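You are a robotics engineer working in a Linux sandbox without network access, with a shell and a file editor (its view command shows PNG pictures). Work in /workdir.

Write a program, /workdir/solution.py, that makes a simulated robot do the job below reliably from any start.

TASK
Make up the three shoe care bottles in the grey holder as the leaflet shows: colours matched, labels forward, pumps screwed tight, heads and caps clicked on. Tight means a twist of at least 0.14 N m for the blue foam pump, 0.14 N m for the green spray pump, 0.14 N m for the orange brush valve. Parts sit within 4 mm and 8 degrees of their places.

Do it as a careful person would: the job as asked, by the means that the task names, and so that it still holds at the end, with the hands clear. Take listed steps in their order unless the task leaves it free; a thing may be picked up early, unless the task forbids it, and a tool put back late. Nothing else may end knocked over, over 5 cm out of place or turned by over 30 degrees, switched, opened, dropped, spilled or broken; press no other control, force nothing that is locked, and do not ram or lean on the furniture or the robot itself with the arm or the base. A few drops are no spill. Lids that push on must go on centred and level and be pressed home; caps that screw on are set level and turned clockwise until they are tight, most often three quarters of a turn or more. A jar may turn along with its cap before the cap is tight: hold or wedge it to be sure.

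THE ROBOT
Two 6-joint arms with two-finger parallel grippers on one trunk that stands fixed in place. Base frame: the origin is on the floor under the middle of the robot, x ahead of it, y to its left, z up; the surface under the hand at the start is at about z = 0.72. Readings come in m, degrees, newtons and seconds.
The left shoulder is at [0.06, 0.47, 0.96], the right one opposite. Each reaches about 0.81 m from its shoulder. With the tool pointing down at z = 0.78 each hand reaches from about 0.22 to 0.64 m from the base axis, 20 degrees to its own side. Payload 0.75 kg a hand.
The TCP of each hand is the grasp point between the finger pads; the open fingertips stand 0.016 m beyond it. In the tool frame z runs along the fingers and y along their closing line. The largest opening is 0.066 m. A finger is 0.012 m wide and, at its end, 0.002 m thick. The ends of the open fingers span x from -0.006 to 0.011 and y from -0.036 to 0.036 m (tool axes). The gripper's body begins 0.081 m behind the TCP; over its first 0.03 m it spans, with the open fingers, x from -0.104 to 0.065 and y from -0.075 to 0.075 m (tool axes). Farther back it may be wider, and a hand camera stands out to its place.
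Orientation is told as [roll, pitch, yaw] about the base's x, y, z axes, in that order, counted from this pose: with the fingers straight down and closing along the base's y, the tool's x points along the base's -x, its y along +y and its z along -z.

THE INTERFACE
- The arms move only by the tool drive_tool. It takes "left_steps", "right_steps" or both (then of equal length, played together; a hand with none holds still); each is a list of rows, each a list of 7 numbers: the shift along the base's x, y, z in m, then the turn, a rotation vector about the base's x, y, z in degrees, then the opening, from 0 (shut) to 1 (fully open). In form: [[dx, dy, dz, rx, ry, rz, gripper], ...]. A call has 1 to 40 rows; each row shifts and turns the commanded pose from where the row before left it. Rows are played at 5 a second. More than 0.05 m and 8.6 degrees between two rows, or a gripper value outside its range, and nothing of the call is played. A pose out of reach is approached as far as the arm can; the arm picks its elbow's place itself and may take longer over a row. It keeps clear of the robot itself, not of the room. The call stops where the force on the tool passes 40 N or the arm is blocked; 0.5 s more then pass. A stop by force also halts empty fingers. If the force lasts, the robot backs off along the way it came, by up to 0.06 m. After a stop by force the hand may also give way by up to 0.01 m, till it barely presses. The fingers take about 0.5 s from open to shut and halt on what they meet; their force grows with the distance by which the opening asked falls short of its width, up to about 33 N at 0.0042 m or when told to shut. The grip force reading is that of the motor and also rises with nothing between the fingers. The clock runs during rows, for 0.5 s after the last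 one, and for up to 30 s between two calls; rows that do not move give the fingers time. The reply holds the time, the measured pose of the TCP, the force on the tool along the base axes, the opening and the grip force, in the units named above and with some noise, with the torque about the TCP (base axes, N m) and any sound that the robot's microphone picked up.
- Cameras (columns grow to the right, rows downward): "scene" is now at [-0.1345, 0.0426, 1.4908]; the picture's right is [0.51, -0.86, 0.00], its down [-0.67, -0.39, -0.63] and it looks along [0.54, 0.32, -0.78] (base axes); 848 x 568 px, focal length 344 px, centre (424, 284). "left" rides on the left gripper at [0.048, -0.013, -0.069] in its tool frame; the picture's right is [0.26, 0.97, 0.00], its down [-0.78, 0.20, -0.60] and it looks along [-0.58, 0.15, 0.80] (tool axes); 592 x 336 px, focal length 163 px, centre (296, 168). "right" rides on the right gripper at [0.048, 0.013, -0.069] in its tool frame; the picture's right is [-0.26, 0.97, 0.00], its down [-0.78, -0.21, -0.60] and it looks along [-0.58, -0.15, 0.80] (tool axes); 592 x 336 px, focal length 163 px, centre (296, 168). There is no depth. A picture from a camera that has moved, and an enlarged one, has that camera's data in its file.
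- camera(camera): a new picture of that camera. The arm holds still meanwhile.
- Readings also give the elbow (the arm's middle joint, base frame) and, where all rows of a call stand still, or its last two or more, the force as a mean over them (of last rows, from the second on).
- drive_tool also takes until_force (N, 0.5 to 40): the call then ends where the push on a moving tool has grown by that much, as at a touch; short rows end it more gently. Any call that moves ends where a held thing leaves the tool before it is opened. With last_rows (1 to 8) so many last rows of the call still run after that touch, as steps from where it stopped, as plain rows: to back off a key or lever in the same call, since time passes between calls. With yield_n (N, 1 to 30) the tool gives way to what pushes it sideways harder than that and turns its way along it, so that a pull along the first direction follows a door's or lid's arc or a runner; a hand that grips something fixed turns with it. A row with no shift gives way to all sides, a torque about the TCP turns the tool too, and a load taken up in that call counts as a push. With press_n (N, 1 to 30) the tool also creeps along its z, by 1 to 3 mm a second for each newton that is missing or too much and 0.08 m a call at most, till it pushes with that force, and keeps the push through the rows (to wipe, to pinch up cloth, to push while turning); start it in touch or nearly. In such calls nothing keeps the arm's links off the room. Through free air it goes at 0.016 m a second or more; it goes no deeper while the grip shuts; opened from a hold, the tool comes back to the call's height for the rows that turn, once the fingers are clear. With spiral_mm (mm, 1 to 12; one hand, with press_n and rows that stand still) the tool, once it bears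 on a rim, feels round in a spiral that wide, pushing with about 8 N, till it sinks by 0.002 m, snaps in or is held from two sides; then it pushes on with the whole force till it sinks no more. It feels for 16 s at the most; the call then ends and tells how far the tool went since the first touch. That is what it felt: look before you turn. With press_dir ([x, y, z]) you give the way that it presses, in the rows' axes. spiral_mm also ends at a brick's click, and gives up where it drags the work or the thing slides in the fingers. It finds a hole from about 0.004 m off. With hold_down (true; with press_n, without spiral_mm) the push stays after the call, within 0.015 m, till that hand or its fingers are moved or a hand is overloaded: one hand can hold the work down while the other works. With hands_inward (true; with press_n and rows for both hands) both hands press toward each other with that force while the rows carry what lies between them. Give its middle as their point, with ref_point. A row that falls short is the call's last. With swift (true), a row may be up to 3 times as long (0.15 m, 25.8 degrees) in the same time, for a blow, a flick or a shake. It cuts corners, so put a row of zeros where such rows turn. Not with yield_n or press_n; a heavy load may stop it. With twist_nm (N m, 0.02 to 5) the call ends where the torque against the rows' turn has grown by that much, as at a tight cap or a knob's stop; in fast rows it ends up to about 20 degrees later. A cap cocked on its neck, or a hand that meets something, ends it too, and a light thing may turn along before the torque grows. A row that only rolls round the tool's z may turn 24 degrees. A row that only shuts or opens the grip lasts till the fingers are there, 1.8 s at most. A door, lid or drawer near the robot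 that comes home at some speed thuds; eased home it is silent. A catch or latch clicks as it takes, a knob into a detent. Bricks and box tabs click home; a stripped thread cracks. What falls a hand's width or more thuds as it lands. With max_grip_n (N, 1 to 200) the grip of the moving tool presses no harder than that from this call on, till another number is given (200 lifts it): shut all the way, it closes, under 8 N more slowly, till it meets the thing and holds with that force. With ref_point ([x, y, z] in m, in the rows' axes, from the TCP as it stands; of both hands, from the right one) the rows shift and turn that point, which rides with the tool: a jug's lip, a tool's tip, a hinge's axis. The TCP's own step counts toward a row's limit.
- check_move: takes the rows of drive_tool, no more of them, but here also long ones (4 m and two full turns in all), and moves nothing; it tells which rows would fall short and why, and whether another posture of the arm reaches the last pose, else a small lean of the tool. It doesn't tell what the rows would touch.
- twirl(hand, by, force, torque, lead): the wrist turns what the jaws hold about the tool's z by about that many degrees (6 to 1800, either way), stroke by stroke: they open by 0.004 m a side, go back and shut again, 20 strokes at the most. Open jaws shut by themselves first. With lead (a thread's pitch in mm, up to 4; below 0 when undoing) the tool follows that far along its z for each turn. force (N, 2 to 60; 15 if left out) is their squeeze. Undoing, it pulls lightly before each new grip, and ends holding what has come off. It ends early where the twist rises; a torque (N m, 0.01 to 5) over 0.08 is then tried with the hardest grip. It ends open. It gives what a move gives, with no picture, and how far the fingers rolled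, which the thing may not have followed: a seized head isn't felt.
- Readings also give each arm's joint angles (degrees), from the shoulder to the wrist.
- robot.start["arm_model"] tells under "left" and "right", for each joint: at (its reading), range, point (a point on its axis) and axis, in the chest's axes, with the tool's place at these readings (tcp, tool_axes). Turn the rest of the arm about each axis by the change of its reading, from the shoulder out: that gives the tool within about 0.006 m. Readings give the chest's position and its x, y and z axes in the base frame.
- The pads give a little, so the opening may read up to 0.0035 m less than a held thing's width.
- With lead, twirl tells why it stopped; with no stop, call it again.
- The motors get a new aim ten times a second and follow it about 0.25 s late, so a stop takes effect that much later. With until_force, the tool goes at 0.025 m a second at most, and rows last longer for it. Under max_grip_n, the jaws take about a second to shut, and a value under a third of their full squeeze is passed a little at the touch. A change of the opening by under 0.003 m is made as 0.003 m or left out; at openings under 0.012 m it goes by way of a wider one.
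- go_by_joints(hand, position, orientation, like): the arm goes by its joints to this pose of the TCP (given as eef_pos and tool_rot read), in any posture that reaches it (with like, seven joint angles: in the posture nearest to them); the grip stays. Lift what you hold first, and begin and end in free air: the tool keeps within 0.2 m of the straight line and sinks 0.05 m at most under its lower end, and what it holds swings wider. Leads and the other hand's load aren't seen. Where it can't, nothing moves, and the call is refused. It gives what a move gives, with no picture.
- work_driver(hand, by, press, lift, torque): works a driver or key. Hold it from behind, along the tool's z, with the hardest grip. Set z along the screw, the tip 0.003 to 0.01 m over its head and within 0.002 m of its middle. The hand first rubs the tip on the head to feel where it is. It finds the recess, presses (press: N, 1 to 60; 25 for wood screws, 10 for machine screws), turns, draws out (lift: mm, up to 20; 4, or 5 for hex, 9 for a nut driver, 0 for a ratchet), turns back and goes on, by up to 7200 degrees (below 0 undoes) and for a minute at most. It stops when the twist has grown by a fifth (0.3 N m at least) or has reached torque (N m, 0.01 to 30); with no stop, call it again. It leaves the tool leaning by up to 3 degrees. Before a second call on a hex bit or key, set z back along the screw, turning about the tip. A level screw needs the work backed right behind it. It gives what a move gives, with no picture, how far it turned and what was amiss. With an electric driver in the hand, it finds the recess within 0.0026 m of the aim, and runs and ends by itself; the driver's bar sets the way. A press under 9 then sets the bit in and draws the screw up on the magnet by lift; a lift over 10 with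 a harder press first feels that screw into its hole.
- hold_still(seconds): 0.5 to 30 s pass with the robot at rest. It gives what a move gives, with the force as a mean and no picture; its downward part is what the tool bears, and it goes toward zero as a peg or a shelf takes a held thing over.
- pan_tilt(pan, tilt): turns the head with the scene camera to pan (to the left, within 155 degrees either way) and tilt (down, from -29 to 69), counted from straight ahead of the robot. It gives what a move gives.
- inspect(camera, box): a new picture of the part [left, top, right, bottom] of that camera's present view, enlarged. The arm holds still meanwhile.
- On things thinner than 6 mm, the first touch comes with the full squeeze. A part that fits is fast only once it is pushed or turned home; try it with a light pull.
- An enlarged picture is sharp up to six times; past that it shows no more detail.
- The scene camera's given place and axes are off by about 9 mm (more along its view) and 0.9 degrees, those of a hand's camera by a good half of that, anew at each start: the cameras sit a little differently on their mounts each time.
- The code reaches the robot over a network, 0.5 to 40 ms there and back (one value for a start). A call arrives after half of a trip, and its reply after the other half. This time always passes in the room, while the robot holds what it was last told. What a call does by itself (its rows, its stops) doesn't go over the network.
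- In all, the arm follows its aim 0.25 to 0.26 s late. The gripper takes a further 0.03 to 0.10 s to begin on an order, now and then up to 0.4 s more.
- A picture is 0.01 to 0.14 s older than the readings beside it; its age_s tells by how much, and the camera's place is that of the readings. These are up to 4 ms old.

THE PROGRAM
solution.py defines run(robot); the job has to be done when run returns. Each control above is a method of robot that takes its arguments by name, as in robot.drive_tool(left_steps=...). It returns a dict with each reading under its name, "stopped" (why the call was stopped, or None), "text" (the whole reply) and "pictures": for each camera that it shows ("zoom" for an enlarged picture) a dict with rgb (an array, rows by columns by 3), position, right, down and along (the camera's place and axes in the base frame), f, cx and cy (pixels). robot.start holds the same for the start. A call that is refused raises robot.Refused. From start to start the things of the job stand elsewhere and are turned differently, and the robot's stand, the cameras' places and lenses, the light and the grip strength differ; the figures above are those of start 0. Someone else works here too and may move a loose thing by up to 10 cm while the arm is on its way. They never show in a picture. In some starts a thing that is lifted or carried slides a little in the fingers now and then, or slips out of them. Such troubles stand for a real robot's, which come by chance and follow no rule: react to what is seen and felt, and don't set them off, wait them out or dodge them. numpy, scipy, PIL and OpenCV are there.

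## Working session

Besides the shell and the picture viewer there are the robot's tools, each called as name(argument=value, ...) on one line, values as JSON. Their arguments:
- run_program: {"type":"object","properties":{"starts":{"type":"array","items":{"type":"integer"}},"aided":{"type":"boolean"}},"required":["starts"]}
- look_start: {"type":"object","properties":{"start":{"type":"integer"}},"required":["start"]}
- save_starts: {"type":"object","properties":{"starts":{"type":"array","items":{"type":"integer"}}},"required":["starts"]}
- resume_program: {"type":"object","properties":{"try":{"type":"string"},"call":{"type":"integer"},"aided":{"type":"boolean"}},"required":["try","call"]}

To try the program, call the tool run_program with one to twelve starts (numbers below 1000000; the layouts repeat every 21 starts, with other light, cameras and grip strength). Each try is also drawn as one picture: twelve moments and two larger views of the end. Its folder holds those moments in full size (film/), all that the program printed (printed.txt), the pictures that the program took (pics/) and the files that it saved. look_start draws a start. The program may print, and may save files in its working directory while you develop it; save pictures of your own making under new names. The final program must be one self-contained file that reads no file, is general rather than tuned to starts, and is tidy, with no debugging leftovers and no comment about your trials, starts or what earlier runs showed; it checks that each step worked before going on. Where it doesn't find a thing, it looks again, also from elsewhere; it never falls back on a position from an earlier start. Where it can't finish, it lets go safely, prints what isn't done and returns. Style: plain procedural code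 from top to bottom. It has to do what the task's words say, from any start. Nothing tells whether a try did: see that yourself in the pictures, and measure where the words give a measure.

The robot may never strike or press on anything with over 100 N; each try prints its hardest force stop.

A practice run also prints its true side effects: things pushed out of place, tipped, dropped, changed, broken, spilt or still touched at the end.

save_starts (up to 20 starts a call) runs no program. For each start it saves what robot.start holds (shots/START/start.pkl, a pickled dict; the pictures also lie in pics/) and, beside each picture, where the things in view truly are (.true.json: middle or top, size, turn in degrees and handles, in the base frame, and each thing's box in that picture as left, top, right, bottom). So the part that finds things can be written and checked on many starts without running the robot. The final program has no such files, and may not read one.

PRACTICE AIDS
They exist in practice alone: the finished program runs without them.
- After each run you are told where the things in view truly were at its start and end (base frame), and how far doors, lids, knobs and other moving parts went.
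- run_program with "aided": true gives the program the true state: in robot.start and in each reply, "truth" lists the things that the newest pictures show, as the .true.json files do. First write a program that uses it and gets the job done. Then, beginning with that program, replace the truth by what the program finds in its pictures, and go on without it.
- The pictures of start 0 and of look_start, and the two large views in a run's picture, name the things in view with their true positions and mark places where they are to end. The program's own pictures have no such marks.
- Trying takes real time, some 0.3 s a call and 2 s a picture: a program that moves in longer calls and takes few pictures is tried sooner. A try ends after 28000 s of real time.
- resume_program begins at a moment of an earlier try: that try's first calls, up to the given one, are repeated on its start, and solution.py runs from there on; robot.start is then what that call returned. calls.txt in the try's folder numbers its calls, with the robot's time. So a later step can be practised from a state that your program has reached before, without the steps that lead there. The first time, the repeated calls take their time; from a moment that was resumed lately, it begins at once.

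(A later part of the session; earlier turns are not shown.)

```bash
cd /workdir; cat src/e_look.py
```

```text
# ---------------------------------------------------------------- looking

def hand_body(arm, margin=1.5):
    return thing("hand", pose=arm.tool, solids=hand_shape(arm.side, arm.width, margin))


def finger_body(tool, width):
    return thing("fingers", pose=tool, solids=finger_shape(width, 1.5))


def limb_bodies(arm):
    """The upper arm and the forearm, as things that may hide others."""
    chain = links(arm, arm.q + arm.state[ZEROS])
    return [thing("limb", pose=frame(chain.places[k], swing(UP, chain.places[k + 1] - chain.places[k])),
                  solids=[block((-55, -55, -50), (55, 55, 320))]) for k in (1, 2)]


def placed(cell):
    """Everything whose place is known."""
    return [body for body in [cell.holder, cell.rack, *cell.parts] if body.pose is not None]


def lens_now(cell, arm):
    """A hand's camera, or the scene camera, as it stands, with what of the robot may be in its way."""
    screens = [finger_body(each.tool, each.width) if each is arm else hand_body(each) for each in cell.arms]
    screens += [limb for each in cell.arms if each is not arm for limb in limb_bodies(each)]
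    pose = arm.tool @ true_mount(arm) if arm else cell.lens.pose
    return Record(**{**vars(arm.lens if arm else cell.lens), "pose": pose, "screens": screens})


def take_view(cell, arm=None, points=None):
    """A picture from a hand's camera or the scene camera, enlarged round the points if any are given."""
    name = arm.name if arm else "scene"
    if points is None:
        picture = cell.robot.camera(camera=name)["pictures"][name]
    else:
        lens = lens_now(cell, arm)
        pixels = np.clip(project(lens, points)[0], 0, lens.size)
        half = np.clip((np.ptp(pixels, axis=0) / lens.size).max(), 1 / 6, 0.98) * lens.size / 2
        centre = np.clip((pixels.max(0) + pixels.min(0)) / 2, half, lens.size - half)
        picture = cell.robot.inspect(camera=name, box=[int(v) for v in np.r_[centre - half, centre + half]])["pictures"]["zoom"]
    return view_from(cell, arm, picture)


def view_from(cell, arm, picture):
    view, lens = make_view(picture), lens_now(cell, arm)
    view.arm, view.pose, view.screens = arm, lens.pose, lens.screens
    return view


def camera_rates(arm):
    """How the hand's camera moves with each figure of the calibration."""
    poses = [true_tool(arm, arm.q, state) @ true_mount(arm, state) for state in arm.state + 1e-5 * np.eye(31, 30)]
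    return np.array([twist_between(poses[-1], pose) for pose in poses[:-1]]).T / 1e-5


def forget_local(arm):
    """The calibration's local rest holds only near the posture in which it was measured."""
    keep = np.ones(30)
    keep[LOCAL] = np.exp(-np.abs(arm.q - arm.looked_from).max() / (25 * DEG) - 0.03)
    arm.spread = arm.spread * np.outer(keep, keep) + np.diag((1 - keep ** 2) * CALIBRATION_SIGMA ** 2)
    arm.looked_from = arm.q


def learn(arm, rates, camera):
    """Takes a fitted camera pose into the arm's calibration."""
    gain = arm.spread @ rates.T @ np.linalg.inv(camera.spread)
    arm.state = arm.state + gain @ camera.twist
    arm.spread = arm.spread - gain @ (camera.spread - camera.remains) @ gain.T


def hull_points(body):
    return np.vstack([piece.points for piece in body.solids])


def core(body):
    """The middle of a part's coloured body."""
    return carry(body.pose, body.solids[0].middle)


def standing(body):
    return abs(body.pose[2, 2]) > 0.99


def flat_on_table(body):
    """Whether a thing stands or lies square on the table."""
    square = standing(body) or abs(body.pose[2, 2]) < 0.02
    return square and abs(carry(body.pose, hull_points(body))[:, 2].min() - TABLE_Z) < 0.8 * MM


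def at_rest(part, pose):
    """The pose in which a part settles when it is let go on the table in this one."""
    axis = pose[:3, 2]
    level = swing(axis, axis * (UP if abs(axis[2]) > 0.7 and part.kind != "pump" else (1, 1, 0)))
    pose = motion(np.r_[0, 0, 0, turn_vector(level)], carry(pose, part.solids[0].middle)) @ pose
    return shifted(pose, (TABLE_Z - carry(pose, hull_points(part))[:, 2].min()) * UP)


def slack(cell, body, scale=1.0):
    """How far a thing may be from where it is thought to be. A round one is taken not to spin."""
    holders = [arm for arm in cell.arms if body is arm.load]
    if holders:
        tight = min(scale, 2.5)
        spread = likely((0.7 * scale, 0.4 * tight, 0.7 * scale), (0.5 * tight, scale, 0.5 * tight), holders[0].tool[:3, :3])
    elif body is cell.holder:
        spread = likely(0, 0)
    elif body is cell.rack:
        spread = likely((0.3, 0.3, 0), (0, 0, 0.15))
    elif body.fitted:
        spread = likely((0.4, 0.4, 0.15), (0.15, 0.15, 0.6))
    elif flat_on_table(body):
        spread = likely((scale, scale, 0.03), (0.02, 0.02, 2 * scale))
    else:
        spread = likely(0.5 * scale, (0.5 if standing(body) else 1.2) * scale)
    spin = np.r_[0, 0, 0, body.pose[:3, 2]] * (body.kind in KINDS[1:])
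    keep = np.eye(6) - np.outer(spin, spin)
    return keep @ spread @ keep + likely(0, 0)


def sunken(cell, part):
    """Whether a part is thought to be deep inside something that is in its place, which cannot be."""
    wall = part.skin[np.hypot(*part.skin[:, :2].T) > 0.85 * part.solids[0].points[:, 0].max()]
    others = [Record(pose=cell.holder.pose, solids=cell.holder.walls), cell.rack]
    others += [other for other in cell.parts if other.kind in KINDS[:2] and other.fitted and other is not part]
    return clearance(carry(part.pose, wall)[None], others, floor=0)[0] < -(3 if part.kind in KINDS[2:] else 5) * MM


def merit_of(result):
    return 2 * result.agreed[0] - result.expected[0]


def refit(cell, body, views):
    """Tries poses ever farther round a thing's present one, and keeps the one that fits the views best.

    A held thing may have turned far in the fingers, and a bottle may have slid down in them.
    """
    start, others, tries = body.pose, placed(cell), []
    held = any(body is arm.load for arm in cell.arms)
    for scale, slide in [(0, 0), (3, 0), (8, 0)] + [(5, 13), (5, 26), (5, 39)] * (held and body.kind == "bottle") + [(20, 0)] * held:
        if tries and max(share for _, share, _ in tries) > 0.75:
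            break
        body.pose = shifted(start, -slide * MM * UP)
        moved = mover([body], core(body), slack(cell, body, max(scale, 1)))
        if scale:
            moved.twist = search(views, [body], others, moved.spread, moved.pivot, 0.4 * scale)
            body.pose, moved.twist = motion(moved.twist, moved.pivot) @ body.pose, np.zeros(6)
        result = fit(views, [body], others, [moved], (3, 2, 1.2, 1.0) if scale else ())
        if not (scale and sunken(cell, body)):
            tries.append((merit_of(result) - 2 * scale, result.share[0], body.pose))
    log("  refit", body.name, *[f"{m:.0f} {s:.2f} {tw(twist_between(start, p))}" for m, s, p in tries])  #DBG
    _, share, pose = max(tries, key=lambda each: each[0])
    body.pose = pose if share > 0.5 else start
    return share if share > 0.5 else tries[0][1]


def refine(cell, views, focus=(), scale=2.0):
    """Fits the cameras and the known things to views of one moment. Things in focus may be further off.

    Each thing is left with the number of edge samples that should show, and the share of them that do.
    Returns whether the views as a whole fit.
    """
    for body in placed(cell):
        body.expected, body.share = 0, 0
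    bodies = [b for b in placed(cell) if any(in_picture(v, project(v, carry(b.pose, hull_points(b)))[0]).any() for v in views)]
    loads = [arm.load for arm in cell.arms]
    before = {member: member.pose for member in views + placed(cell) + [s for v in views for s in v.screens]}
    head = mover([v for v in views if not v.arm], cell.lens.pose[:3, 3], cell.lens_spread + likely(0.15, 0.008))
    hands, reach = {}, 2.5 * scale if focus else 2.5
    for number, arm in enumerate(cell.arms):
        own = [v for v in views if v.arm is arm]
        if own or arm.load in bodies:
            forget_local(arm)
            rates = camera_rates(arm)
            riders = [v.screens[number] for v in views] + [b for b in bodies if b is arm.load]
            hand = hands[arm] = mover(own + riders, (arm.tool @ true_mount(arm))[:3, 3], rates @ arm.spread @ rates.T + likely(0.05, 0.02))
            hand.rates = rates
            if own and np.sqrt(np.trace(hand.spread[:3, :3]) + 0.06 * np.trace(hand.spread[3:, 3:])) > 5 * MM:
                hand.twist = -search(own[:1], [b for b in bodies if b not in loads], [], hand.spread, hand.pivot, 6.0)
                reach = max(reach, 9)
    stacks = [[part for part in cell.parts if part.fitted and part.colour == colour] for colour in COLOURS]
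    groups = [[b] for b in bodies if not b.fitted] + [stack for stack in stacks if stack]
    movers = [mover(group, core(group[0]), slack(cell, group[0], scale if group[0] in focus else 1.0)) for group in groups]
    reaches = [r for r in (9, 6, 4) if r < 1.3 * reach] + [2.5, 1.5, 1.0]
    result = fit(views, bodies, cell.bench, movers + [head, *hands.values()], reaches)
    note_fit(cell, views, bodies, result, hands, head, movers)  #DBG
    good = result.share > 0.5
    if result.agreed[good].sum() < max(40, 0.35 * result.expected.sum()):
        for member, pose in before.items():
            member.pose = pose
        return False
    cell.lens.pose, cell.lens_spread = motion(head.twist, head.pivot) @ cell.lens.pose, head.remains
    for body, expected, share in zip(bodies, result.expected, result.share):
        body.expected, body.share = expected, share
        if share < 0.5 and body not in loads and not body.fitted:
            body.pose = before[body]
        free = body.colour and not body.fitted and (len(views) > 1 or body not in loads)
        if free and expected > 30 and share < (0.7 if body in focus else 0.45):
            body.share = refit(cell, body, views)
    for arm, hand in hands.items():
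        learn(arm, hand.rates, hand)
        if arm.load is not None:
            arm.in_hand = inverse(true_tool(arm, arm.q)) @ arm.load.pose
        place_hand(arm)
    return True


def calibrate_mount(arm, views):
    """Finds where the camera sits on its hand, from the open fingertips against the backgrounds of several views."""
    fingers, spread = [thing("fingers", pose=frame(), solids=finger_shape(FULL_OPENING))], np.diag(CALIBRATION_SIGMA[MOUNT] ** 2)
    best, best_merit = None, 0
    for chosen in [slice(None), *(slice(k, k + 1) for k in range(len(views)))]:
        lenses = [Record(**{**vars(view), "pose": arm.mount, "screens": []}) for view in views]
        camera = mover(lenses, arm.mount[:3, 3], spread)
        camera.twist = -search(lenses[chosen], fingers, [], spread, camera.pivot, 4.0)
        result = fit(lenses, fingers, [], [camera], (4, 3, 2, 1.5, 1.0, 0.7))
        log("mount", arm.name, tw(camera.twist), result.share)  #DBG
        if result.share[0] > 0.75 and merit_of(result) > best_merit:
            best, best_merit = camera, merit_of(result)
    if best:
        best.remains = len(views) * best.remains + likely(0.3, 0)
        learn(arm, np.eye(30)[MOUNT], best)
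    return best is not None


# ---------------------------------------------------------------- finding things

def unexplained(view, colour, pale, bodies):
    """Pixels, a few millimetres apart, in patches of the colour that no known thing accounts for."""
    strength = view.maps[TONES.index(colour)]
    mask = ((strength > 0.11) & (strength < 0.36) if pale else strength > 0.27).astype(np.uint8)
    scale = view.f * MM / np.linalg.norm(on_level(view, view.centre, TABLE_Z) - view.pose[:3, 3])
    known = np.zeros_like(mask)
    for body in bodies:
        for piece in body.solids + body.marks:
            pixels, depth = project(view, carry(body.pose, piece.points))
            if piece.tone == colour and depth.min() > 0.01:
                cv2.fillConvexPoly(known, cv2.convexHull(np.clip(pixels, -5000, 5000).round().astype(np.int32)), 1)
    disc = cv2.getStructuringElement(cv2.MORPH_ELLIPSE, (int(np.clip(5 * scale, 3, 25)) | 1,) * 2)
    mask = cv2.morphologyEx(mask & ~cv2.dilate(known, disc), cv2.MORPH_OPEN, disc)
    step = int(np.clip(2.2 * scale, 1, 12))
    rows, columns = np.nonzero(cv2.dilate(mask, disc)[::step, ::step])
    return np.c_[columns, rows] * float(step), max(1.3, 1.8 * scale)


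def resting_axes(kind, fallen):
    """The ways in which a thing of this kind may stand or lie."""
    def lying(headings, tilts):
        return [about(2, h * DEG) @ about(1, t * DEG) for h in headings for t in tilts]
    if kind == "holder":
        return list(about(2, np.array([-3, 0, 3]) * DEG))
    if kind == "pump":
        return lying(range(0, 360, 12), (90, 60, 115)) + [np.eye(3)]
    upright = list(about(2, np.arange(0, 90, 9) * DEG)) if kind == "bottle" else [np.eye(3)]
    return upright + (lying(range(0, 360, 15), (90,)) + lying([0], (180,) * (kind != "bottle")) if fallen else [])


def guesses(view, body, pixels, blur, fallen=False, perches=()):
    """The best few poses that put the body's middle on one of the pixels, resting on the table or on one of the perches."""
    centre, found = body.solids[0].middle, []
    for axes, perch in itertools.product(resting_axes(body.kind, fallen), [None, *perches]):
        height = ((centre - hull_points(body)) @ axes[2]).max()
        spots = on_level(view, pixels, TABLE_Z + height + (hull_points(perch)[:, 2].max() if perch else 0))
        spots = spots[(spots[:, 0] > 0.15) & (spots[:, 0] < 0.78) & (np.abs(spots[:, 1]) < 0.75)]
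        if perch:
            spots = spots[clearance(spots[:, None] - height * UP, [perch]) < 2 * MM]
        patches = np.unique(np.floor(spots[:, :2] / 0.09), axis=0, return_inverse=True)[1].ravel()
        for patch in np.unique(patches):
            near = spots[patches == patch]
            body.pose = frame(near.mean(0) - axes @ centre, axes)
            scores = motion_scores(view, visible_edges(view, [body], []), frame(near - near.mean(0)), blur)
            found.append((scores.max(), near[scores.argmax()], axes))
    best = []
    for _, spot, axes in sorted(found, key=lambda guess: -guess[0]):
        alike = [a for s, a in best if np.linalg.norm(s - spot) < 0.015]
        if len(best) < 5 and len(alike) < 3 and all(a[:, 2] @ axes[:, 2] < 0.9 for a in alike):
            best.append((spot, axes))
    body.pose = None
    return [frame(spot - axes @ centre, axes) for spot, axes in best]


def find(cell, part, views, fallen=False, hunches=()):
    """Looks for a part in the views, at some poses and on the table, and gives it the pose that fits them all best."""
    part.pose = None
    others, best, best_merit = placed(cell), None, 15
    for part.pose in hunches:
        result = fit(views, [part], others, [mover([part], core(part), slack(cell, part, 3))], (4, 2.5, 1.5, 1.0))
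        if result.share[0] > 0.6 and merit_of(result) > best_merit and not sunken(cell, part):
            best, best_merit, share = part.pose, merit_of(result), result.share[0]
    for view in views:
        pixels, blur = unexplained(view, part.colour, part.kind == "cap", others)
        for guess in guesses(view, part, pixels, blur, fallen, [cell.holder, cell.rack][:2 if cell.upset else part.kind == "pump"]):
            part.pose = guess
            for on_table in [True] * bool(flat_on_table(part)) + [False] * (part.kind == "pump" or fallen):
                part.pose = guess
                free = likely((4, 4, 15), 12, swing(UP, unit(core(part) - view.pose[:3, 3])))
                own = fit([view], [part], others, [mover([part], core(part), slack(cell, part, 5) if on_table else free)], (6, 4, 3, 2, 1.2))
                if own.share[0] > 0.5:
                    result = fit(views, [part], others, [mover([part], core(part), slack(cell, part, 4))], (9, 6, 4, 2.5, 1.5, 1.0))
                    merit = merit_of(result) * (1 if on_table else 0.85) * (1 if part.kind == "pump" or guess[2, 2] > 0.9 else 0.85)
                    note_guess(cell, part, own, result, views.index(view))  #DBG
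                    if merit > best_merit and not sunken(cell, part):
                        best, best_merit, share = part.pose, merit, result.share[0]
        if best is not None and share > 0.7 and best_merit > 75:
            break
    part.pose = best
    return best is not None


def find_holder(cell, view):
    """Finds the holder, and the rack beside it."""
    holder, rack, scores = cell.holder, cell.rack, []
    for holder.pose in guesses(view, holder, np.mgrid[:view.size[0]:2.5, :view.size[1]:2.5].reshape(2, -1).T, 2.0):
        result = fit([view], [holder], [], [mover([holder], core(holder), likely(6, (1, 1, 3)))], (8, 6, 4, 3))
        scores.append((result.agreed[0] * result.share[0], holder.pose))
    score, pose = max(scores, key=lambda score: score[0], default=(0, None))
    holder.pose = None
    if score > 50:
        holder.pose = frame(on_level(view, project(view, pose[:3, 3])[0], TABLE_Z), about(2, heading(pose[:3, 0])))
        rack.pose = holder.pose @ frame((-0.073, -0.225, 0))
        rack.pose = motion(search([view], [rack], [], likely((12, 12, 0), (0, 0, 2)), core(rack), 7.0), core(rack)) @ rack.pose
    return holder.pose is not None


def calibrate_scene(cell, views):
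    """Fits the scene camera to the holder and the rack, which stand flat on the table."""
    head = mover(views, cell.lens.pose[:3, 3], likely(12, 1.0))
    flat = [mover([body], core(body), likely((8, 8, 0), (0, 0, 2))) for body in (cell.holder, cell.rack)]
    result = fit(views, [cell.holder, cell.rack], [], flat + [head], (8, 6, 4, 3, 2, 1.5, 1.0))
    cell.lens.pose, cell.lens_spread = views[0].pose, likely(2.0, 0.2)
    log("scene", result.agreed, result.expected)  #DBG
    return result.share.min() > 0.6 and result.agreed[0] > 250


def label_evidence(bottle, view, bodies):
    """For each face of a bottle, how many points of a label's white bands are in sight, and how many are white."""
    grid = np.array([(-21.3, y, z) for y in np.linspace(-12, 12, 5) for z in (14, 20, 26, 32, 67, 71, 74)]) * MM
    counts = np.zeros((4, 2))
    for face in range(4):
        pose = bottle.pose @ frame(axes=about(2, face * np.pi / 2))
        points = carry(pose, grid)
        sights = view.pose[:3, 3] - points
        slant = unit(sights) @ -pose[:3, 0]
        width = slant * 42 * MM * view.f / np.linalg.norm(sights, axis=1)
        seen = clear_sight(view, points, bodies) & (slant > 0.2) & (width > 10)
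        strength = read_map(view.maps[TONES.index(bottle.colour)], project(view, points[seen])[0])
        white = read_map(view.maps[TONES.index("white")], project(view, points[seen])[0])
        counts[face] = seen.sum(), np.sum((strength < 0.16) & (white > 0.55))
    return counts


def end_faces(part):
    """Rings of points on the foot and on the top of a head or a cap, and the way that each of the two faces.

    Were the end open, its first ring would lie in the hollow and the others on the rim.
    """
    body = part.solids[0]
    shares = (0.17, 0.5, 0.6, 0.7) if part.kind == "head" else (0.68, 0.86, 0.92, 0.98)
    rings = np.array([[ring(z, share * body.points[:, 0].max(), 24) for share in shares] for z in (0, 2 * body.middle[2])])
    return carry(part.pose, rings), np.outer((-1, 1), part.pose[:3, 2])


def end_evidence(part, view, bodies):
    """Above 0 if the view shows the foot of a head or a cap open or its top closed, below 0 if the reverse."""
    evidence = 0.0
    for sign, rings, normal in zip((1, -1), *end_faces(part)):
        sight = view.pose[:3, 3] - rings[0].mean(0)
        slant, pixels = unit(sight) @ normal, project(view, rings)[0]
        note_end(part, view, rings[0].mean(0)[None], normal, sign, slant, bodies)  #DBG
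        if slant > 0.42 and slant * view.f * MM > 0.7 * np.linalg.norm(sight) and clear_sight(view, rings.reshape(-1, 3), bodies).all():
            brightness = read_map(view.brightness, pixels)
            contrast = np.percentile(brightness[0] / (brightness[1:].max(0) + 1), 25)
            bristles = len(part.solids) > 1 and np.mean(read_map(view.maps[TONES.index(part.colour)], pixels[1:]) < 0.15) > 0.12
            evidence += sign * (-1 if bristles else np.clip((0.58 - contrast) / 0.12, -1, 1))
    return evidence
```

```bash
cd /workdir; cat src/d_arms.py
```

```text
# ---------------------------------------------------------------- the arms
# Joint angles are waist, shoulder, elbow, forearm roll, wrist pitch and wrist roll. "Read" poses
# are those that the motors report; "true" ones have the calibration applied.

UPPER_ARM, FOREARM, HAND_LENGTH, ELBOW_BEND = np.hypot(0.3, 0.06), 0.3, 0.2, np.arctan2(0.06, 0.3)
WRIST_TO_TOOL = np.array([[0, 0, 1.0], [0, 1, 0], [-1, 0, 0]])
JOINT_LOW = np.array([-110, -90, 36, -160, 14, -165]) * DEG
JOINT_HIGH = np.array([110, 66, 165, 160, 120, 165]) * DEG
STIFFNESS = np.array([43, 265, 227, 10, 37, 10.0])
SAG = np.array([0, 0.177, 0.17, 0.72, 0.47, 0]) * DEG
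FRICTION = np.array([0.24, 0.15, 0.33, 0.083, 0.11, 0.22]) * DEG
LOAD_FRICTION = np.array([0, 0.085, 0, 0.08, 0, 0]) * DEG
JERK = np.array([0.08, 0.12, 0.17, 0.13, 0.2, 0.15]) * DEG
FULL_OPENING = 0.066
THIN = 5 * MM
FELL_SHORT = "the arm fell short"

# The calibration: joint zeros, joint flex per N m, the arm's base, the camera's mount, a local rest.
ZEROS, FLEX, BASE, MOUNT, LOCAL = (slice(k, k + 6) for k in range(0, 30, 6))
BASE_PIVOT = np.array([0.45, 0, TABLE_Z])
CALIBRATION_SIGMA = np.r_[np.full(6, 2.0 * DEG), np.array([0, 0.15, 0.6, 0.6, 0.8, 0]) * DEG,
                          np.array([14, 14, 3]) * MM, np.array([0.15, 0.15, 1.2]) * DEG,
                          np.full(3, 6 * MM), np.full(3, 0.45 * DEG), np.full(3, 1.0 * MM), np.full(3, 0.25 * DEG)]


def read_tool(reply, name):
    roll, pitch, yaw = np.array(reply[name + "_tool_rot"]) * DEG
    return frame(reply[name + "_eef_pos"], about(2, yaw) @ about(1, pitch) @ about(0, roll) @ np.diag([-1.0, 1, -1]))


def make_arm(start, name, side):
    lens = lens_of(start["pictures"][name])
    arm = Record(name=name, side=side, shoulder=np.array([0.06, 0.47 * side, 0.96]), lens=lens,
                 mount=inverse(read_tool(start, name)) @ lens.pose, looked_from=np.zeros(6),
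                 state=np.zeros(30), spread=np.diag(CALIBRATION_SIGMA ** 2 + 1e-14),
                 opening=FULL_OPENING, load=None, in_hand=None, grip_width=0.0)
    arm.q = joints_for(arm, read_tool(start, name))
    lose_aim(arm)
    return arm


def other_arm(cell, arm):
    return cell.arms[arm is cell.arms[0]]


def links(arm, q):
    """The tool's read pose, with each joint's place and axis, at joint angles q."""
    waist = about(2, q[..., 0])
    elbow = arm.shoulder + (waist @ about(1, q[..., 1] + ELBOW_BEND))[..., 2] * UPPER_ARM
    forearm = waist @ about(1, q[..., 1] + q[..., 2] - np.pi / 2)
    wrist = elbow + forearm[..., 0] * FOREARM
    rolled = forearm @ about(0, q[..., 3])
    hand = rolled @ about(1, q[..., 4])
    shoulder = arm.shoulder + 0 * elbow
    return Record(tool=frame(wrist + hand[..., 0] * HAND_LENGTH, hand @ about(0, q[..., 5]) @ WRIST_TO_TOOL),
                  places=np.stack([shoulder, shoulder, elbow, wrist, wrist, wrist], -2),
                  axes=np.stack([waist[..., 2], waist[..., 1], waist[..., 1], forearm[..., 0], rolled[..., 1], hand[..., 0]], -2))


def joints_for(arm, tool):
    """The joint angles that give a read pose; the elbow is straight where that is out of reach."""
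    wrist = tool[..., :3, 3] - tool[..., :3, 2] * HAND_LENGTH - arm.shoulder
    cosine = (np.sum(wrist ** 2, -1) - UPPER_ARM ** 2 - FOREARM ** 2) / (2 * UPPER_ARM * FOREARM)
    bend = np.arccos(np.clip(cosine, -1, 1))
    lean = (np.arctan2(np.hypot(wrist[..., 0], wrist[..., 1]), wrist[..., 2])
            - np.arctan2(FOREARM * np.sin(bend), UPPER_ARM + FOREARM * np.cos(bend)))
    forearm = about(2, heading(wrist)) @ about(1, lean + bend - np.pi / 2)
    rest = np.swapaxes(forearm, -1, -2) @ tool[..., :3, :3] @ WRIST_TO_TOOL.T
    return np.stack([heading(wrist), lean - ELBOW_BEND, bend + ELBOW_BEND,
                     np.arctan2(rest[..., 1, 0], -rest[..., 2, 0]), np.arccos(np.clip(rest[..., 0, 0], -1, 1)),
                     np.arctan2(rest[..., 0, 1], rest[..., 0, 2])], -1)


def joint_room(q):
    return np.minimum(q - JOINT_LOW, JOINT_HIGH - q).min(-1)


def joint_loads(chain, point, force):
    """The torques on the joints from a force at a point of the hand."""
    return np.sum(np.cross(point[..., None, :] - chain.places, np.asarray(force)[..., None, :]) * chain.axes, -1)


def weight_loads(arm, q):
    chain = links(arm, q)
    shoulder, elbow, wrist = (chain.places[..., k, :] for k in (0, 2, 3))
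    loads = joint_loads(chain, carry(chain.tool, (-0.012, 0, -0.115)), -7.4 * UP)
    loads += joint_loads(chain, (elbow + wrist) / 2, -7.4 * UP) * (np.arange(6) < 3)
    loads += joint_loads(chain, (shoulder + elbow) / 2, -7.8 * UP) * (np.arange(6) < 2)
    if arm.load is not None and arm.load.kind == "bottle":
        loads += joint_loads(chain, chain.tool[..., :3, 3], -1.2 * UP)
    return loads


def true_tool(arm, q, state=None):
    state = arm.state if state is None else state
    tool = links(arm, q + state[ZEROS] + state[FLEX] * weight_loads(arm, q)).tool
    tool = motion(state[BASE], BASE_PIVOT) @ tool
    return frame(tool[..., :3, 3] + state[LOCAL][:3], turn(state[LOCAL][3:]) @ tool[..., :3, :3])


def true_mount(arm, state=None):
    return motion((arm.state if state is None else state)[MOUNT], arm.mount[:3, 3]) @ arm.mount


def joints_to_reach(arm, tool):
    """The joint readings at which the tool truly has these poses."""
    tool = frame(tool[..., :3, 3] - arm.state[LOCAL][:3], turn(-arm.state[LOCAL][3:]) @ tool[..., :3, :3])
    q = joints_for(arm, inverse(motion(arm.state[BASE], BASE_PIVOT)) @ tool) - arm.state[ZEROS]
    return q - arm.state[FLEX] * weight_loads(arm, q - arm.state[FLEX] * weight_loads(arm, q))


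def tool_pose(position, towards=0.0, lean=0.0, roll=0.0):
    """The tool pointing down, leant out towards a heading and rolled about its own axis."""
    return frame(position, about(2, towards) @ about(1, -np.asarray(lean)) @ np.diag([-1.0, 1, -1]) @ about(2, roll))


def take_readings(cell, reply):
    for arm in cell.arms:
        arm.q = joints_for(arm, read_tool(reply, arm.name))
        arm.width = reply[arm.name + "_width"]
        arm.force, arm.torque = np.array(reply[arm.name + "_ft_force"]), np.array(reply[arm.name + "_wrist_torque"])
        place_hand(arm)
    cell.reply = reply
    cell.snapped |= "snap" in str(reply.get("heard"))


def place_hand(arm):
    arm.tool = true_tool(arm, arm.q)
    if arm.load is not None:
        arm.load.pose = arm.tool @ arm.in_hand


def dead_band(arm, q):
    """The aim that would hold the joints at q without friction, and how far friction lets it stray."""
    loads = weight_loads(arm, q)
    return q - SAG * loads, FRICTION + LOAD_FRICTION * np.abs(loads)


def play(cell, arm, aims, **options):
    """Sends joint aims to the arm as rows. Returns why it was stopped, if it was."""
    poses = links(arm, np.vstack([arm.aim, aims])).tool
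    rows, reached = [], []
    for start, end, aim in zip(poses, poses[1:], aims):
        twist = twist_between(start, end)
        count = int(max(np.linalg.norm(twist[:3]) / 0.048, np.linalg.norm(twist[3:]) / (8.4 * DEG))) + 1
        rows += [[*map(float, np.r_[twist[:3], twist[3:] / DEG] / count), float(np.clip(arm.opening / FULL_OPENING, 0, 1))]] * count
        reached += [aim] * count
    for first in range(0, len(rows), 40):
        take_readings(cell, cell.robot.drive_tool(**{arm.name + "_steps": rows[first:first + 40]}, **options))
        trace(cell, arm, "play", len(rows), options)  #DBG
        arm.aim = reached[first:first + 40][-1]
        astray = np.abs(arm.q - arm.aim)[:3].max() > 9 * DEG
        stopped = cell.reply["stopped"] or (FELL_SHORT if astray or "out of reach" in cell.reply["text"] else None)
        if stopped:
            lose_aim(arm)
        check_loads(cell)
        if stopped:
            return stopped
    return None


def check_loads(cell):
    for arm in cell.arms:
        if arm.load is not None and (arm.width < arm.grip_width - 4 * MM or "left the tool" in str(cell.reply["stopped"])):
            part, arm.load = arm.load, None
            part.pose, cell.upset = None, True
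            raise Trouble(f"the {part.name} slipped out of the fingers")


def lose_aim(arm):
    """At the start and after a stop, the aim is only known to be near the arm."""
    arm.aim, arm.aim_spread = dead_band(arm, arm.q)[0], likely(3, 0.6)


def led_aims(arm, path):
    """Aims that take the joints along a path, leading each by its friction; and the last lead."""
    behind, ways = arm.q, []
    for q in path:
        behind = np.clip(behind, q - 0.03 * DEG, q + 0.03 * DEG)
        ways.append((q - behind) / (0.03 * DEG))
    middle, band = dead_band(arm, path)
    return middle + band * ways, (band * ways)[-1]


def follow(cell, arm, path, free=True, **options):
    """Takes the joints along a path, and then the aim to the middle of the friction's band, where they do not creep.

    In free air, the joints that moved tell by where they stop where the aim truly is.
    """
    start, path = arm.q, np.atleast_2d(path)
    aims, lead = led_aims(arm, path)
    stopped = play(cell, arm, np.vstack([aims, aims[-1], aims[-1], aims[-1] - lead]), **options)
    log('      err', ((arm.q - path[-1]) / DEG).round(2), 'way', np.sign(lead), tw(twist_between(links(arm, path[-1]).tool, links(arm, arm.q).tool))[:3])  #DBG
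    arm.aim_spread = arm.aim_spread + likely(0.2, 0.02)
    band = dead_band(arm, path[-1])[1]
    ways = np.where(np.abs(path - start).max(0) > 2 * DEG, np.trunc(1.01 * lead / band), np.trunc((arm.q - start) / (0.2 * DEG)).clip(-1, 1))
    if free and not stopped and ways.any():
        correct_aim(arm, arm.q + ways * band - lead - path[-1], ways != 0)
    return stopped


def correct_aim(arm, misses, telling):
    """Takes the misses of some joints into the aim, whose error is a shift along the base's axes and a turn about the tool's."""
    chain = links(arm, arm.q)
    rates = np.linalg.inv(np.c_[np.cross(chain.axes, chain.tool[:3, 3] - chain.places), chain.axes @ chain.tool[:3, :3]].T)
    seen, misses, noise = rates[telling], misses[telling], np.diag(JERK[telling] ** 2)
    expected = seen @ arm.aim_spread @ seen.T
    oddness = misses @ np.linalg.solve(expected + noise, misses) / len(misses)
    gain = arm.aim_spread @ seen.T @ np.linalg.inv(expected + noise * max(1, oddness / 2))
    arm.aim, arm.aim_spread = arm.aim + rates @ gain @ misses, arm.aim_spread - gain @ seen @ arm.aim_spread


def eased(count):
    """Fractions of a way that start and end slowly."""
    rate = np.minimum(np.minimum(np.arange(1, count + 1), 0.8 * np.arange(count, 0, -1) - 0.4), 3)
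    return np.cumsum(rate) / rate.sum()


def line(start, end, step=0.01):
    """Poses along the straight way between two poses, about a step apart."""
    twist = twist_between(start, end)
    count = int(max(np.linalg.norm(twist[:3]) / step, np.linalg.norm(twist[3:]) / (5 * DEG))) + 2
    return np.array([motion(twist * part, start[:3, 3]) @ start for part in eased(count)])


def settle(cell, arm, goal, point, within, height_weight=0.7, tries=10):
    """Corrects the tool till a point that rides with it is about where the goal puts it. Returns whether it is.

    Each joint moves in small jerks, so a correction uses only those that it needs.
    """
    weights = np.array([1, 1, height_weight, 0.02, 0.02, 0.02])
    for tried in itertools.count():
        chain, place = links(arm, arm.q), carry(arm.tool, point)
        miss = np.r_[carry(goal, point) - place, twist_between(arm.tool, goal)[3:]] * weights
        there = np.linalg.norm(miss) < within * (1 + 0.12 * tried)
        if there or tried == tries:
            log("    settled", there, tried, round(np.linalg.norm(miss) / MM, 1))  #DBG
            return there
        rates = (np.c_[np.cross(chain.axes, carry(chain.tool, point) - chain.places), chain.axes] * weights).T
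        options = []
        for used in list(itertools.product((0, 1), repeat=6))[1:]:
            step = np.linalg.solve((rates * used).T @ (rates * used) + 1e-4 * np.eye(6), (rates * used).T @ miss)
            options.append((np.sum((miss - rates @ step) ** 2) + 0.5 * np.sum((rates * JERK * used) ** 2) + 2e-3 * step @ step, step))
        if follow(cell, arm, arm.q + min(options, key=lambda option: option[0])[1]):
            return False


def move_straight(cell, arm, goal, step=0.01, **options):
    return follow(cell, arm, joints_to_reach(arm, line(arm.tool, goal, step)), **options)


def set_opening(cell, arm, opening, **options):
    arm.opening = opening
    play(cell, arm, np.tile(arm.aim, (4, 1)), **options)
```

```bash
cd /workdir
cat debug.py | head -120; ls runs/032_start70/pics | grep -E "^(79[0-9])" ; cat runs/032_start70/pics/795*.json | head -40
```

```text
import pickle, traceback, time as _time
np.set_printoptions(precision=2, suppress=True, linewidth=170, formatter={'float': lambda v: '%g' % round(v, 2)})
_LOG = []
def log(*a):
    if not _LOG: _LOG.append(open('log.txt', 'w', buffering=1))
    print(*a, file=_LOG[0])
def tw(t): return np.r_[t[:3] / MM, t[3:] / DEG].round(1)
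KNOWN = ('time:', 'chest ', 'head pan') + tuple(a + '_' + b for a in ('left', 'right') for b in ('eef_pos', 'tool_rot', 'ft_force', 'wrist_torque', 'width', 'grasp_force', 'joint angles', 'elbow', 'mean force')) + ('left joints allow', 'right joints allow')
def trace(cell, arm, what, n, options):
    r = cell.reply
    extra = [l for l in r['text'].splitlines() if not l.startswith(KNOWN + ('stopped in', 'stops so far')) and l.strip()]
    log(f"  #{cell.robot.n} {r['time']:6.1f} {arm.name[0]} {n:2d}", (arm.tool[:3, 3] / MM).round(1), 'w%.1f' % (arm.width / MM), 'g', r[arm.name + '_grasp_force'], 'F', arm.force, 'T', arm.torque, options or '', r['stopped'] or '', *extra)
class Spy:
    def __init__(self, robot, n=0): self.robot, self.n, self.start, self.Refused, self.moves = robot, n, robot.start, robot.Refused, []
    def __getattr__(self, name):
        def call(**k):
            r = getattr(self.robot, name)(**k); self.n += 1
            if name == 'drive_tool':
                with open('moves.pkl', 'ab') as f: pickle.dump((self.n, k, {a: b for a, b in r.items() if a not in ('truth', 'pictures')}), f)
            return r
        return call
import sys, types
_m = types.ModuleType('recmod'); _m.Record = Record; Record.__module__ = 'recmod'; sys.modules['recmod'] = _m
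def checkpoint(cell, name=''):
    spy = cell.robot; cell.robot = None
    pickle.dump(cell, open(f'cp{spy.n}.pkl', 'wb')); cell.robot = spy; log('CHECKPOINT', spy.n, name)
def restore(robot, run, n):
    cell = pickle.load(open(f'/workdir/runs/{run}/cp{n}.pkl', 'rb')); cell.robot = Spy(robot, n); return cell
def overlay(view, bodies, others=[], k=1, reach=1.5):
    im = cv2.resize(view.rgb, None, fx=k, fy=k, interpolation=cv2.INTER_CUBIC)[..., ::-1].copy()
    e = edge_residuals(view, bodies, others, reach)
    for p, m, s in zip(e.pixels, e.miss, e.scale):
        col = (255, 0, 255) if np.isnan(m) else (0, 255, 255) if abs(m) < max(1.25, .8 * s) else (0, 0, 255)
        x, y = np.round((p + .5) * k - .5).astype(int); im[max(y, 0):y + 2, max(x, 0):x + 2] = col
    return im
def grid(ims, cols, path='/workdir/v/a.png'):
    h = max(i.shape[0] for i in ims); w = max(i.shape[1] for i in ims); o = []
    for i in ims:
        c = np.zeros((h, w, 3), 'uint8'); c[:i.shape[0], :i.shape[1]] = i; o.append(c)
    while len(o) % cols: o.append(np.zeros_like(o[0]))
    cv2.imwrite(path, np.vstack([np.hstack(o[i:i + cols]) for i in range(0, len(o), cols)]))
def short(b): return (b.colour[0] if b.colour else '') + b.kind[0].upper() + ('o' if b.kind == 'holder' else '')
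def note_fit(cell, views, shown, result, hands, head, movers):
    cell.fits = getattr(cell, 'fits', 0) + 1
    big = [f"{short(m.members[0])}{tw(m.twist)}" for m in movers if np.abs(tw(m.twist)).max() > 0.7]
    log(f"FIT {cell.fits}", *[f"{a.name[0]}{tw(h.twist)}" for a, h in hands.items()], 's%s' % tw(head.twist) if head.members else '', ' '.join(f"{short(b)}:{int(a)}/{int(n)}" for b, a, n in zip(shown, result.agreed, result.expected) if n > 0), 'V', *['%s%d/%d' % (v.arm.name[0] if v.arm else 's', *v.tally) for v in views], *big)
    if getattr(cell, 'draw', True): grid([overlay(v, shown) for v in views], 2 if len(views) < 5 else 3, f'fit{cell.fits:03d}.jpg')
def note_guess(cell, part, own, result, k):
    log('  guess', part.name, 'view', k, (core(part) / MM).round(0), part.pose[:3, 2], 'own %.2f' % own.share[0], 'all %d/%d' % (result.agreed[0], result.expected[0]))
def true_things(cell):
    truth = cell.robot.camera(camera='scene').get('truth') or []; out = {}
    for t in truth:
        n = t['name']; c = [k for k in COLOURS if k in n]
        kind = 'bottle' if 'bottle' in n else 'cap' if 'cap' in n else 'head' if ('head' in n or 'button' in n) else 'pump' if ('pump' in n or 'valve' in n) else None
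        if c and kind and 'size' in t and not (kind == 'bottle' and t['size'][2] > 0.11): out[c[0] + ' ' + kind] = t
        if n == 'yellow tray': out['H'] = np.array([t['centre'][0] + .063, t['centre'][1] - .375, .72])
    return out
def compare(cell, tag='', only=None):
    if 'truth' not in cell.robot.start: return {}
    T = true_things(cell)
    if 'H' in T: cell.H = T['H']
    if not hasattr(cell, 'H'): return T
    out = []
    for p in only or cell.parts:
        t = T.get(p.name)
        if t and p.pose is not None:
            h = hull_points(p); mid = carry(inverse(cell.holder.pose) @ p.pose, (h.max(0) + h.min(0)) / 2)
            e = f"{short(p)}{((mid - (np.array(t['centre']) - cell.H)) / MM).round(1)}"
            if p.kind == 'bottle': e += 'y%.0f' % (wrap(heading((inverse(cell.holder.pose) @ p.pose)[:3, 0]) - (t['yaw'] + 90) * DEG) / DEG)
            if only: e += f" true{((np.array(t['centre']) - cell.H) / MM).round(1)} yaw{t['yaw']} tilt{t['tilt']} mine tilt%.1f" % (np.arccos(p.pose[2, 2]) / DEG)
            out.append(e)
    log('TRUTH', tag, *out); return T
def snap(cell, name, arm=None, points=None):
    v = take_view(cell, arm, points); cv2.imwrite(name + '.jpg', v.rgb[..., ::-1]); return v
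def note_end(part, view, points, normal, sign, slant, bodies):
    if slant < 0.15: return
    R = part.solids[0].points[:, 0].max(); g = np.linspace(-1.3, 1.3, 64) * R
    P = points[0] + g[:, None, None] * part.pose[:3, 0] + g[None, :, None] * part.pose[:3, 1]; px = project(view, P)[0].astype(np.float32)
    if not in_picture(view, px[32, 32]): return
    patch = cv2.remap(view.rgb, px[..., 0], px[..., 1], cv2.INTER_LINEAR)
    with open('ends.pkl', 'ab') as f: pickle.dump(dict(name=part.name, sign=sign, slant=slant, scale=view.f * MM / np.linalg.norm(view.pose[:3, 3] - points[0]), clear=clear_sight(view, points, bodies).mean(), patch=patch, cam=view.arm.name if view.arm else 'scene', axis=part.pose[:3, 2].copy(), share=getattr(part, 'share', 0)), f)
796_zoom.json
796_zoom.png
797_zoom.json
797_zoom.png
798_zoom.json
798_zoom.pngcat: 'runs/032_start70/pics/795*.json': No such file or directory
```

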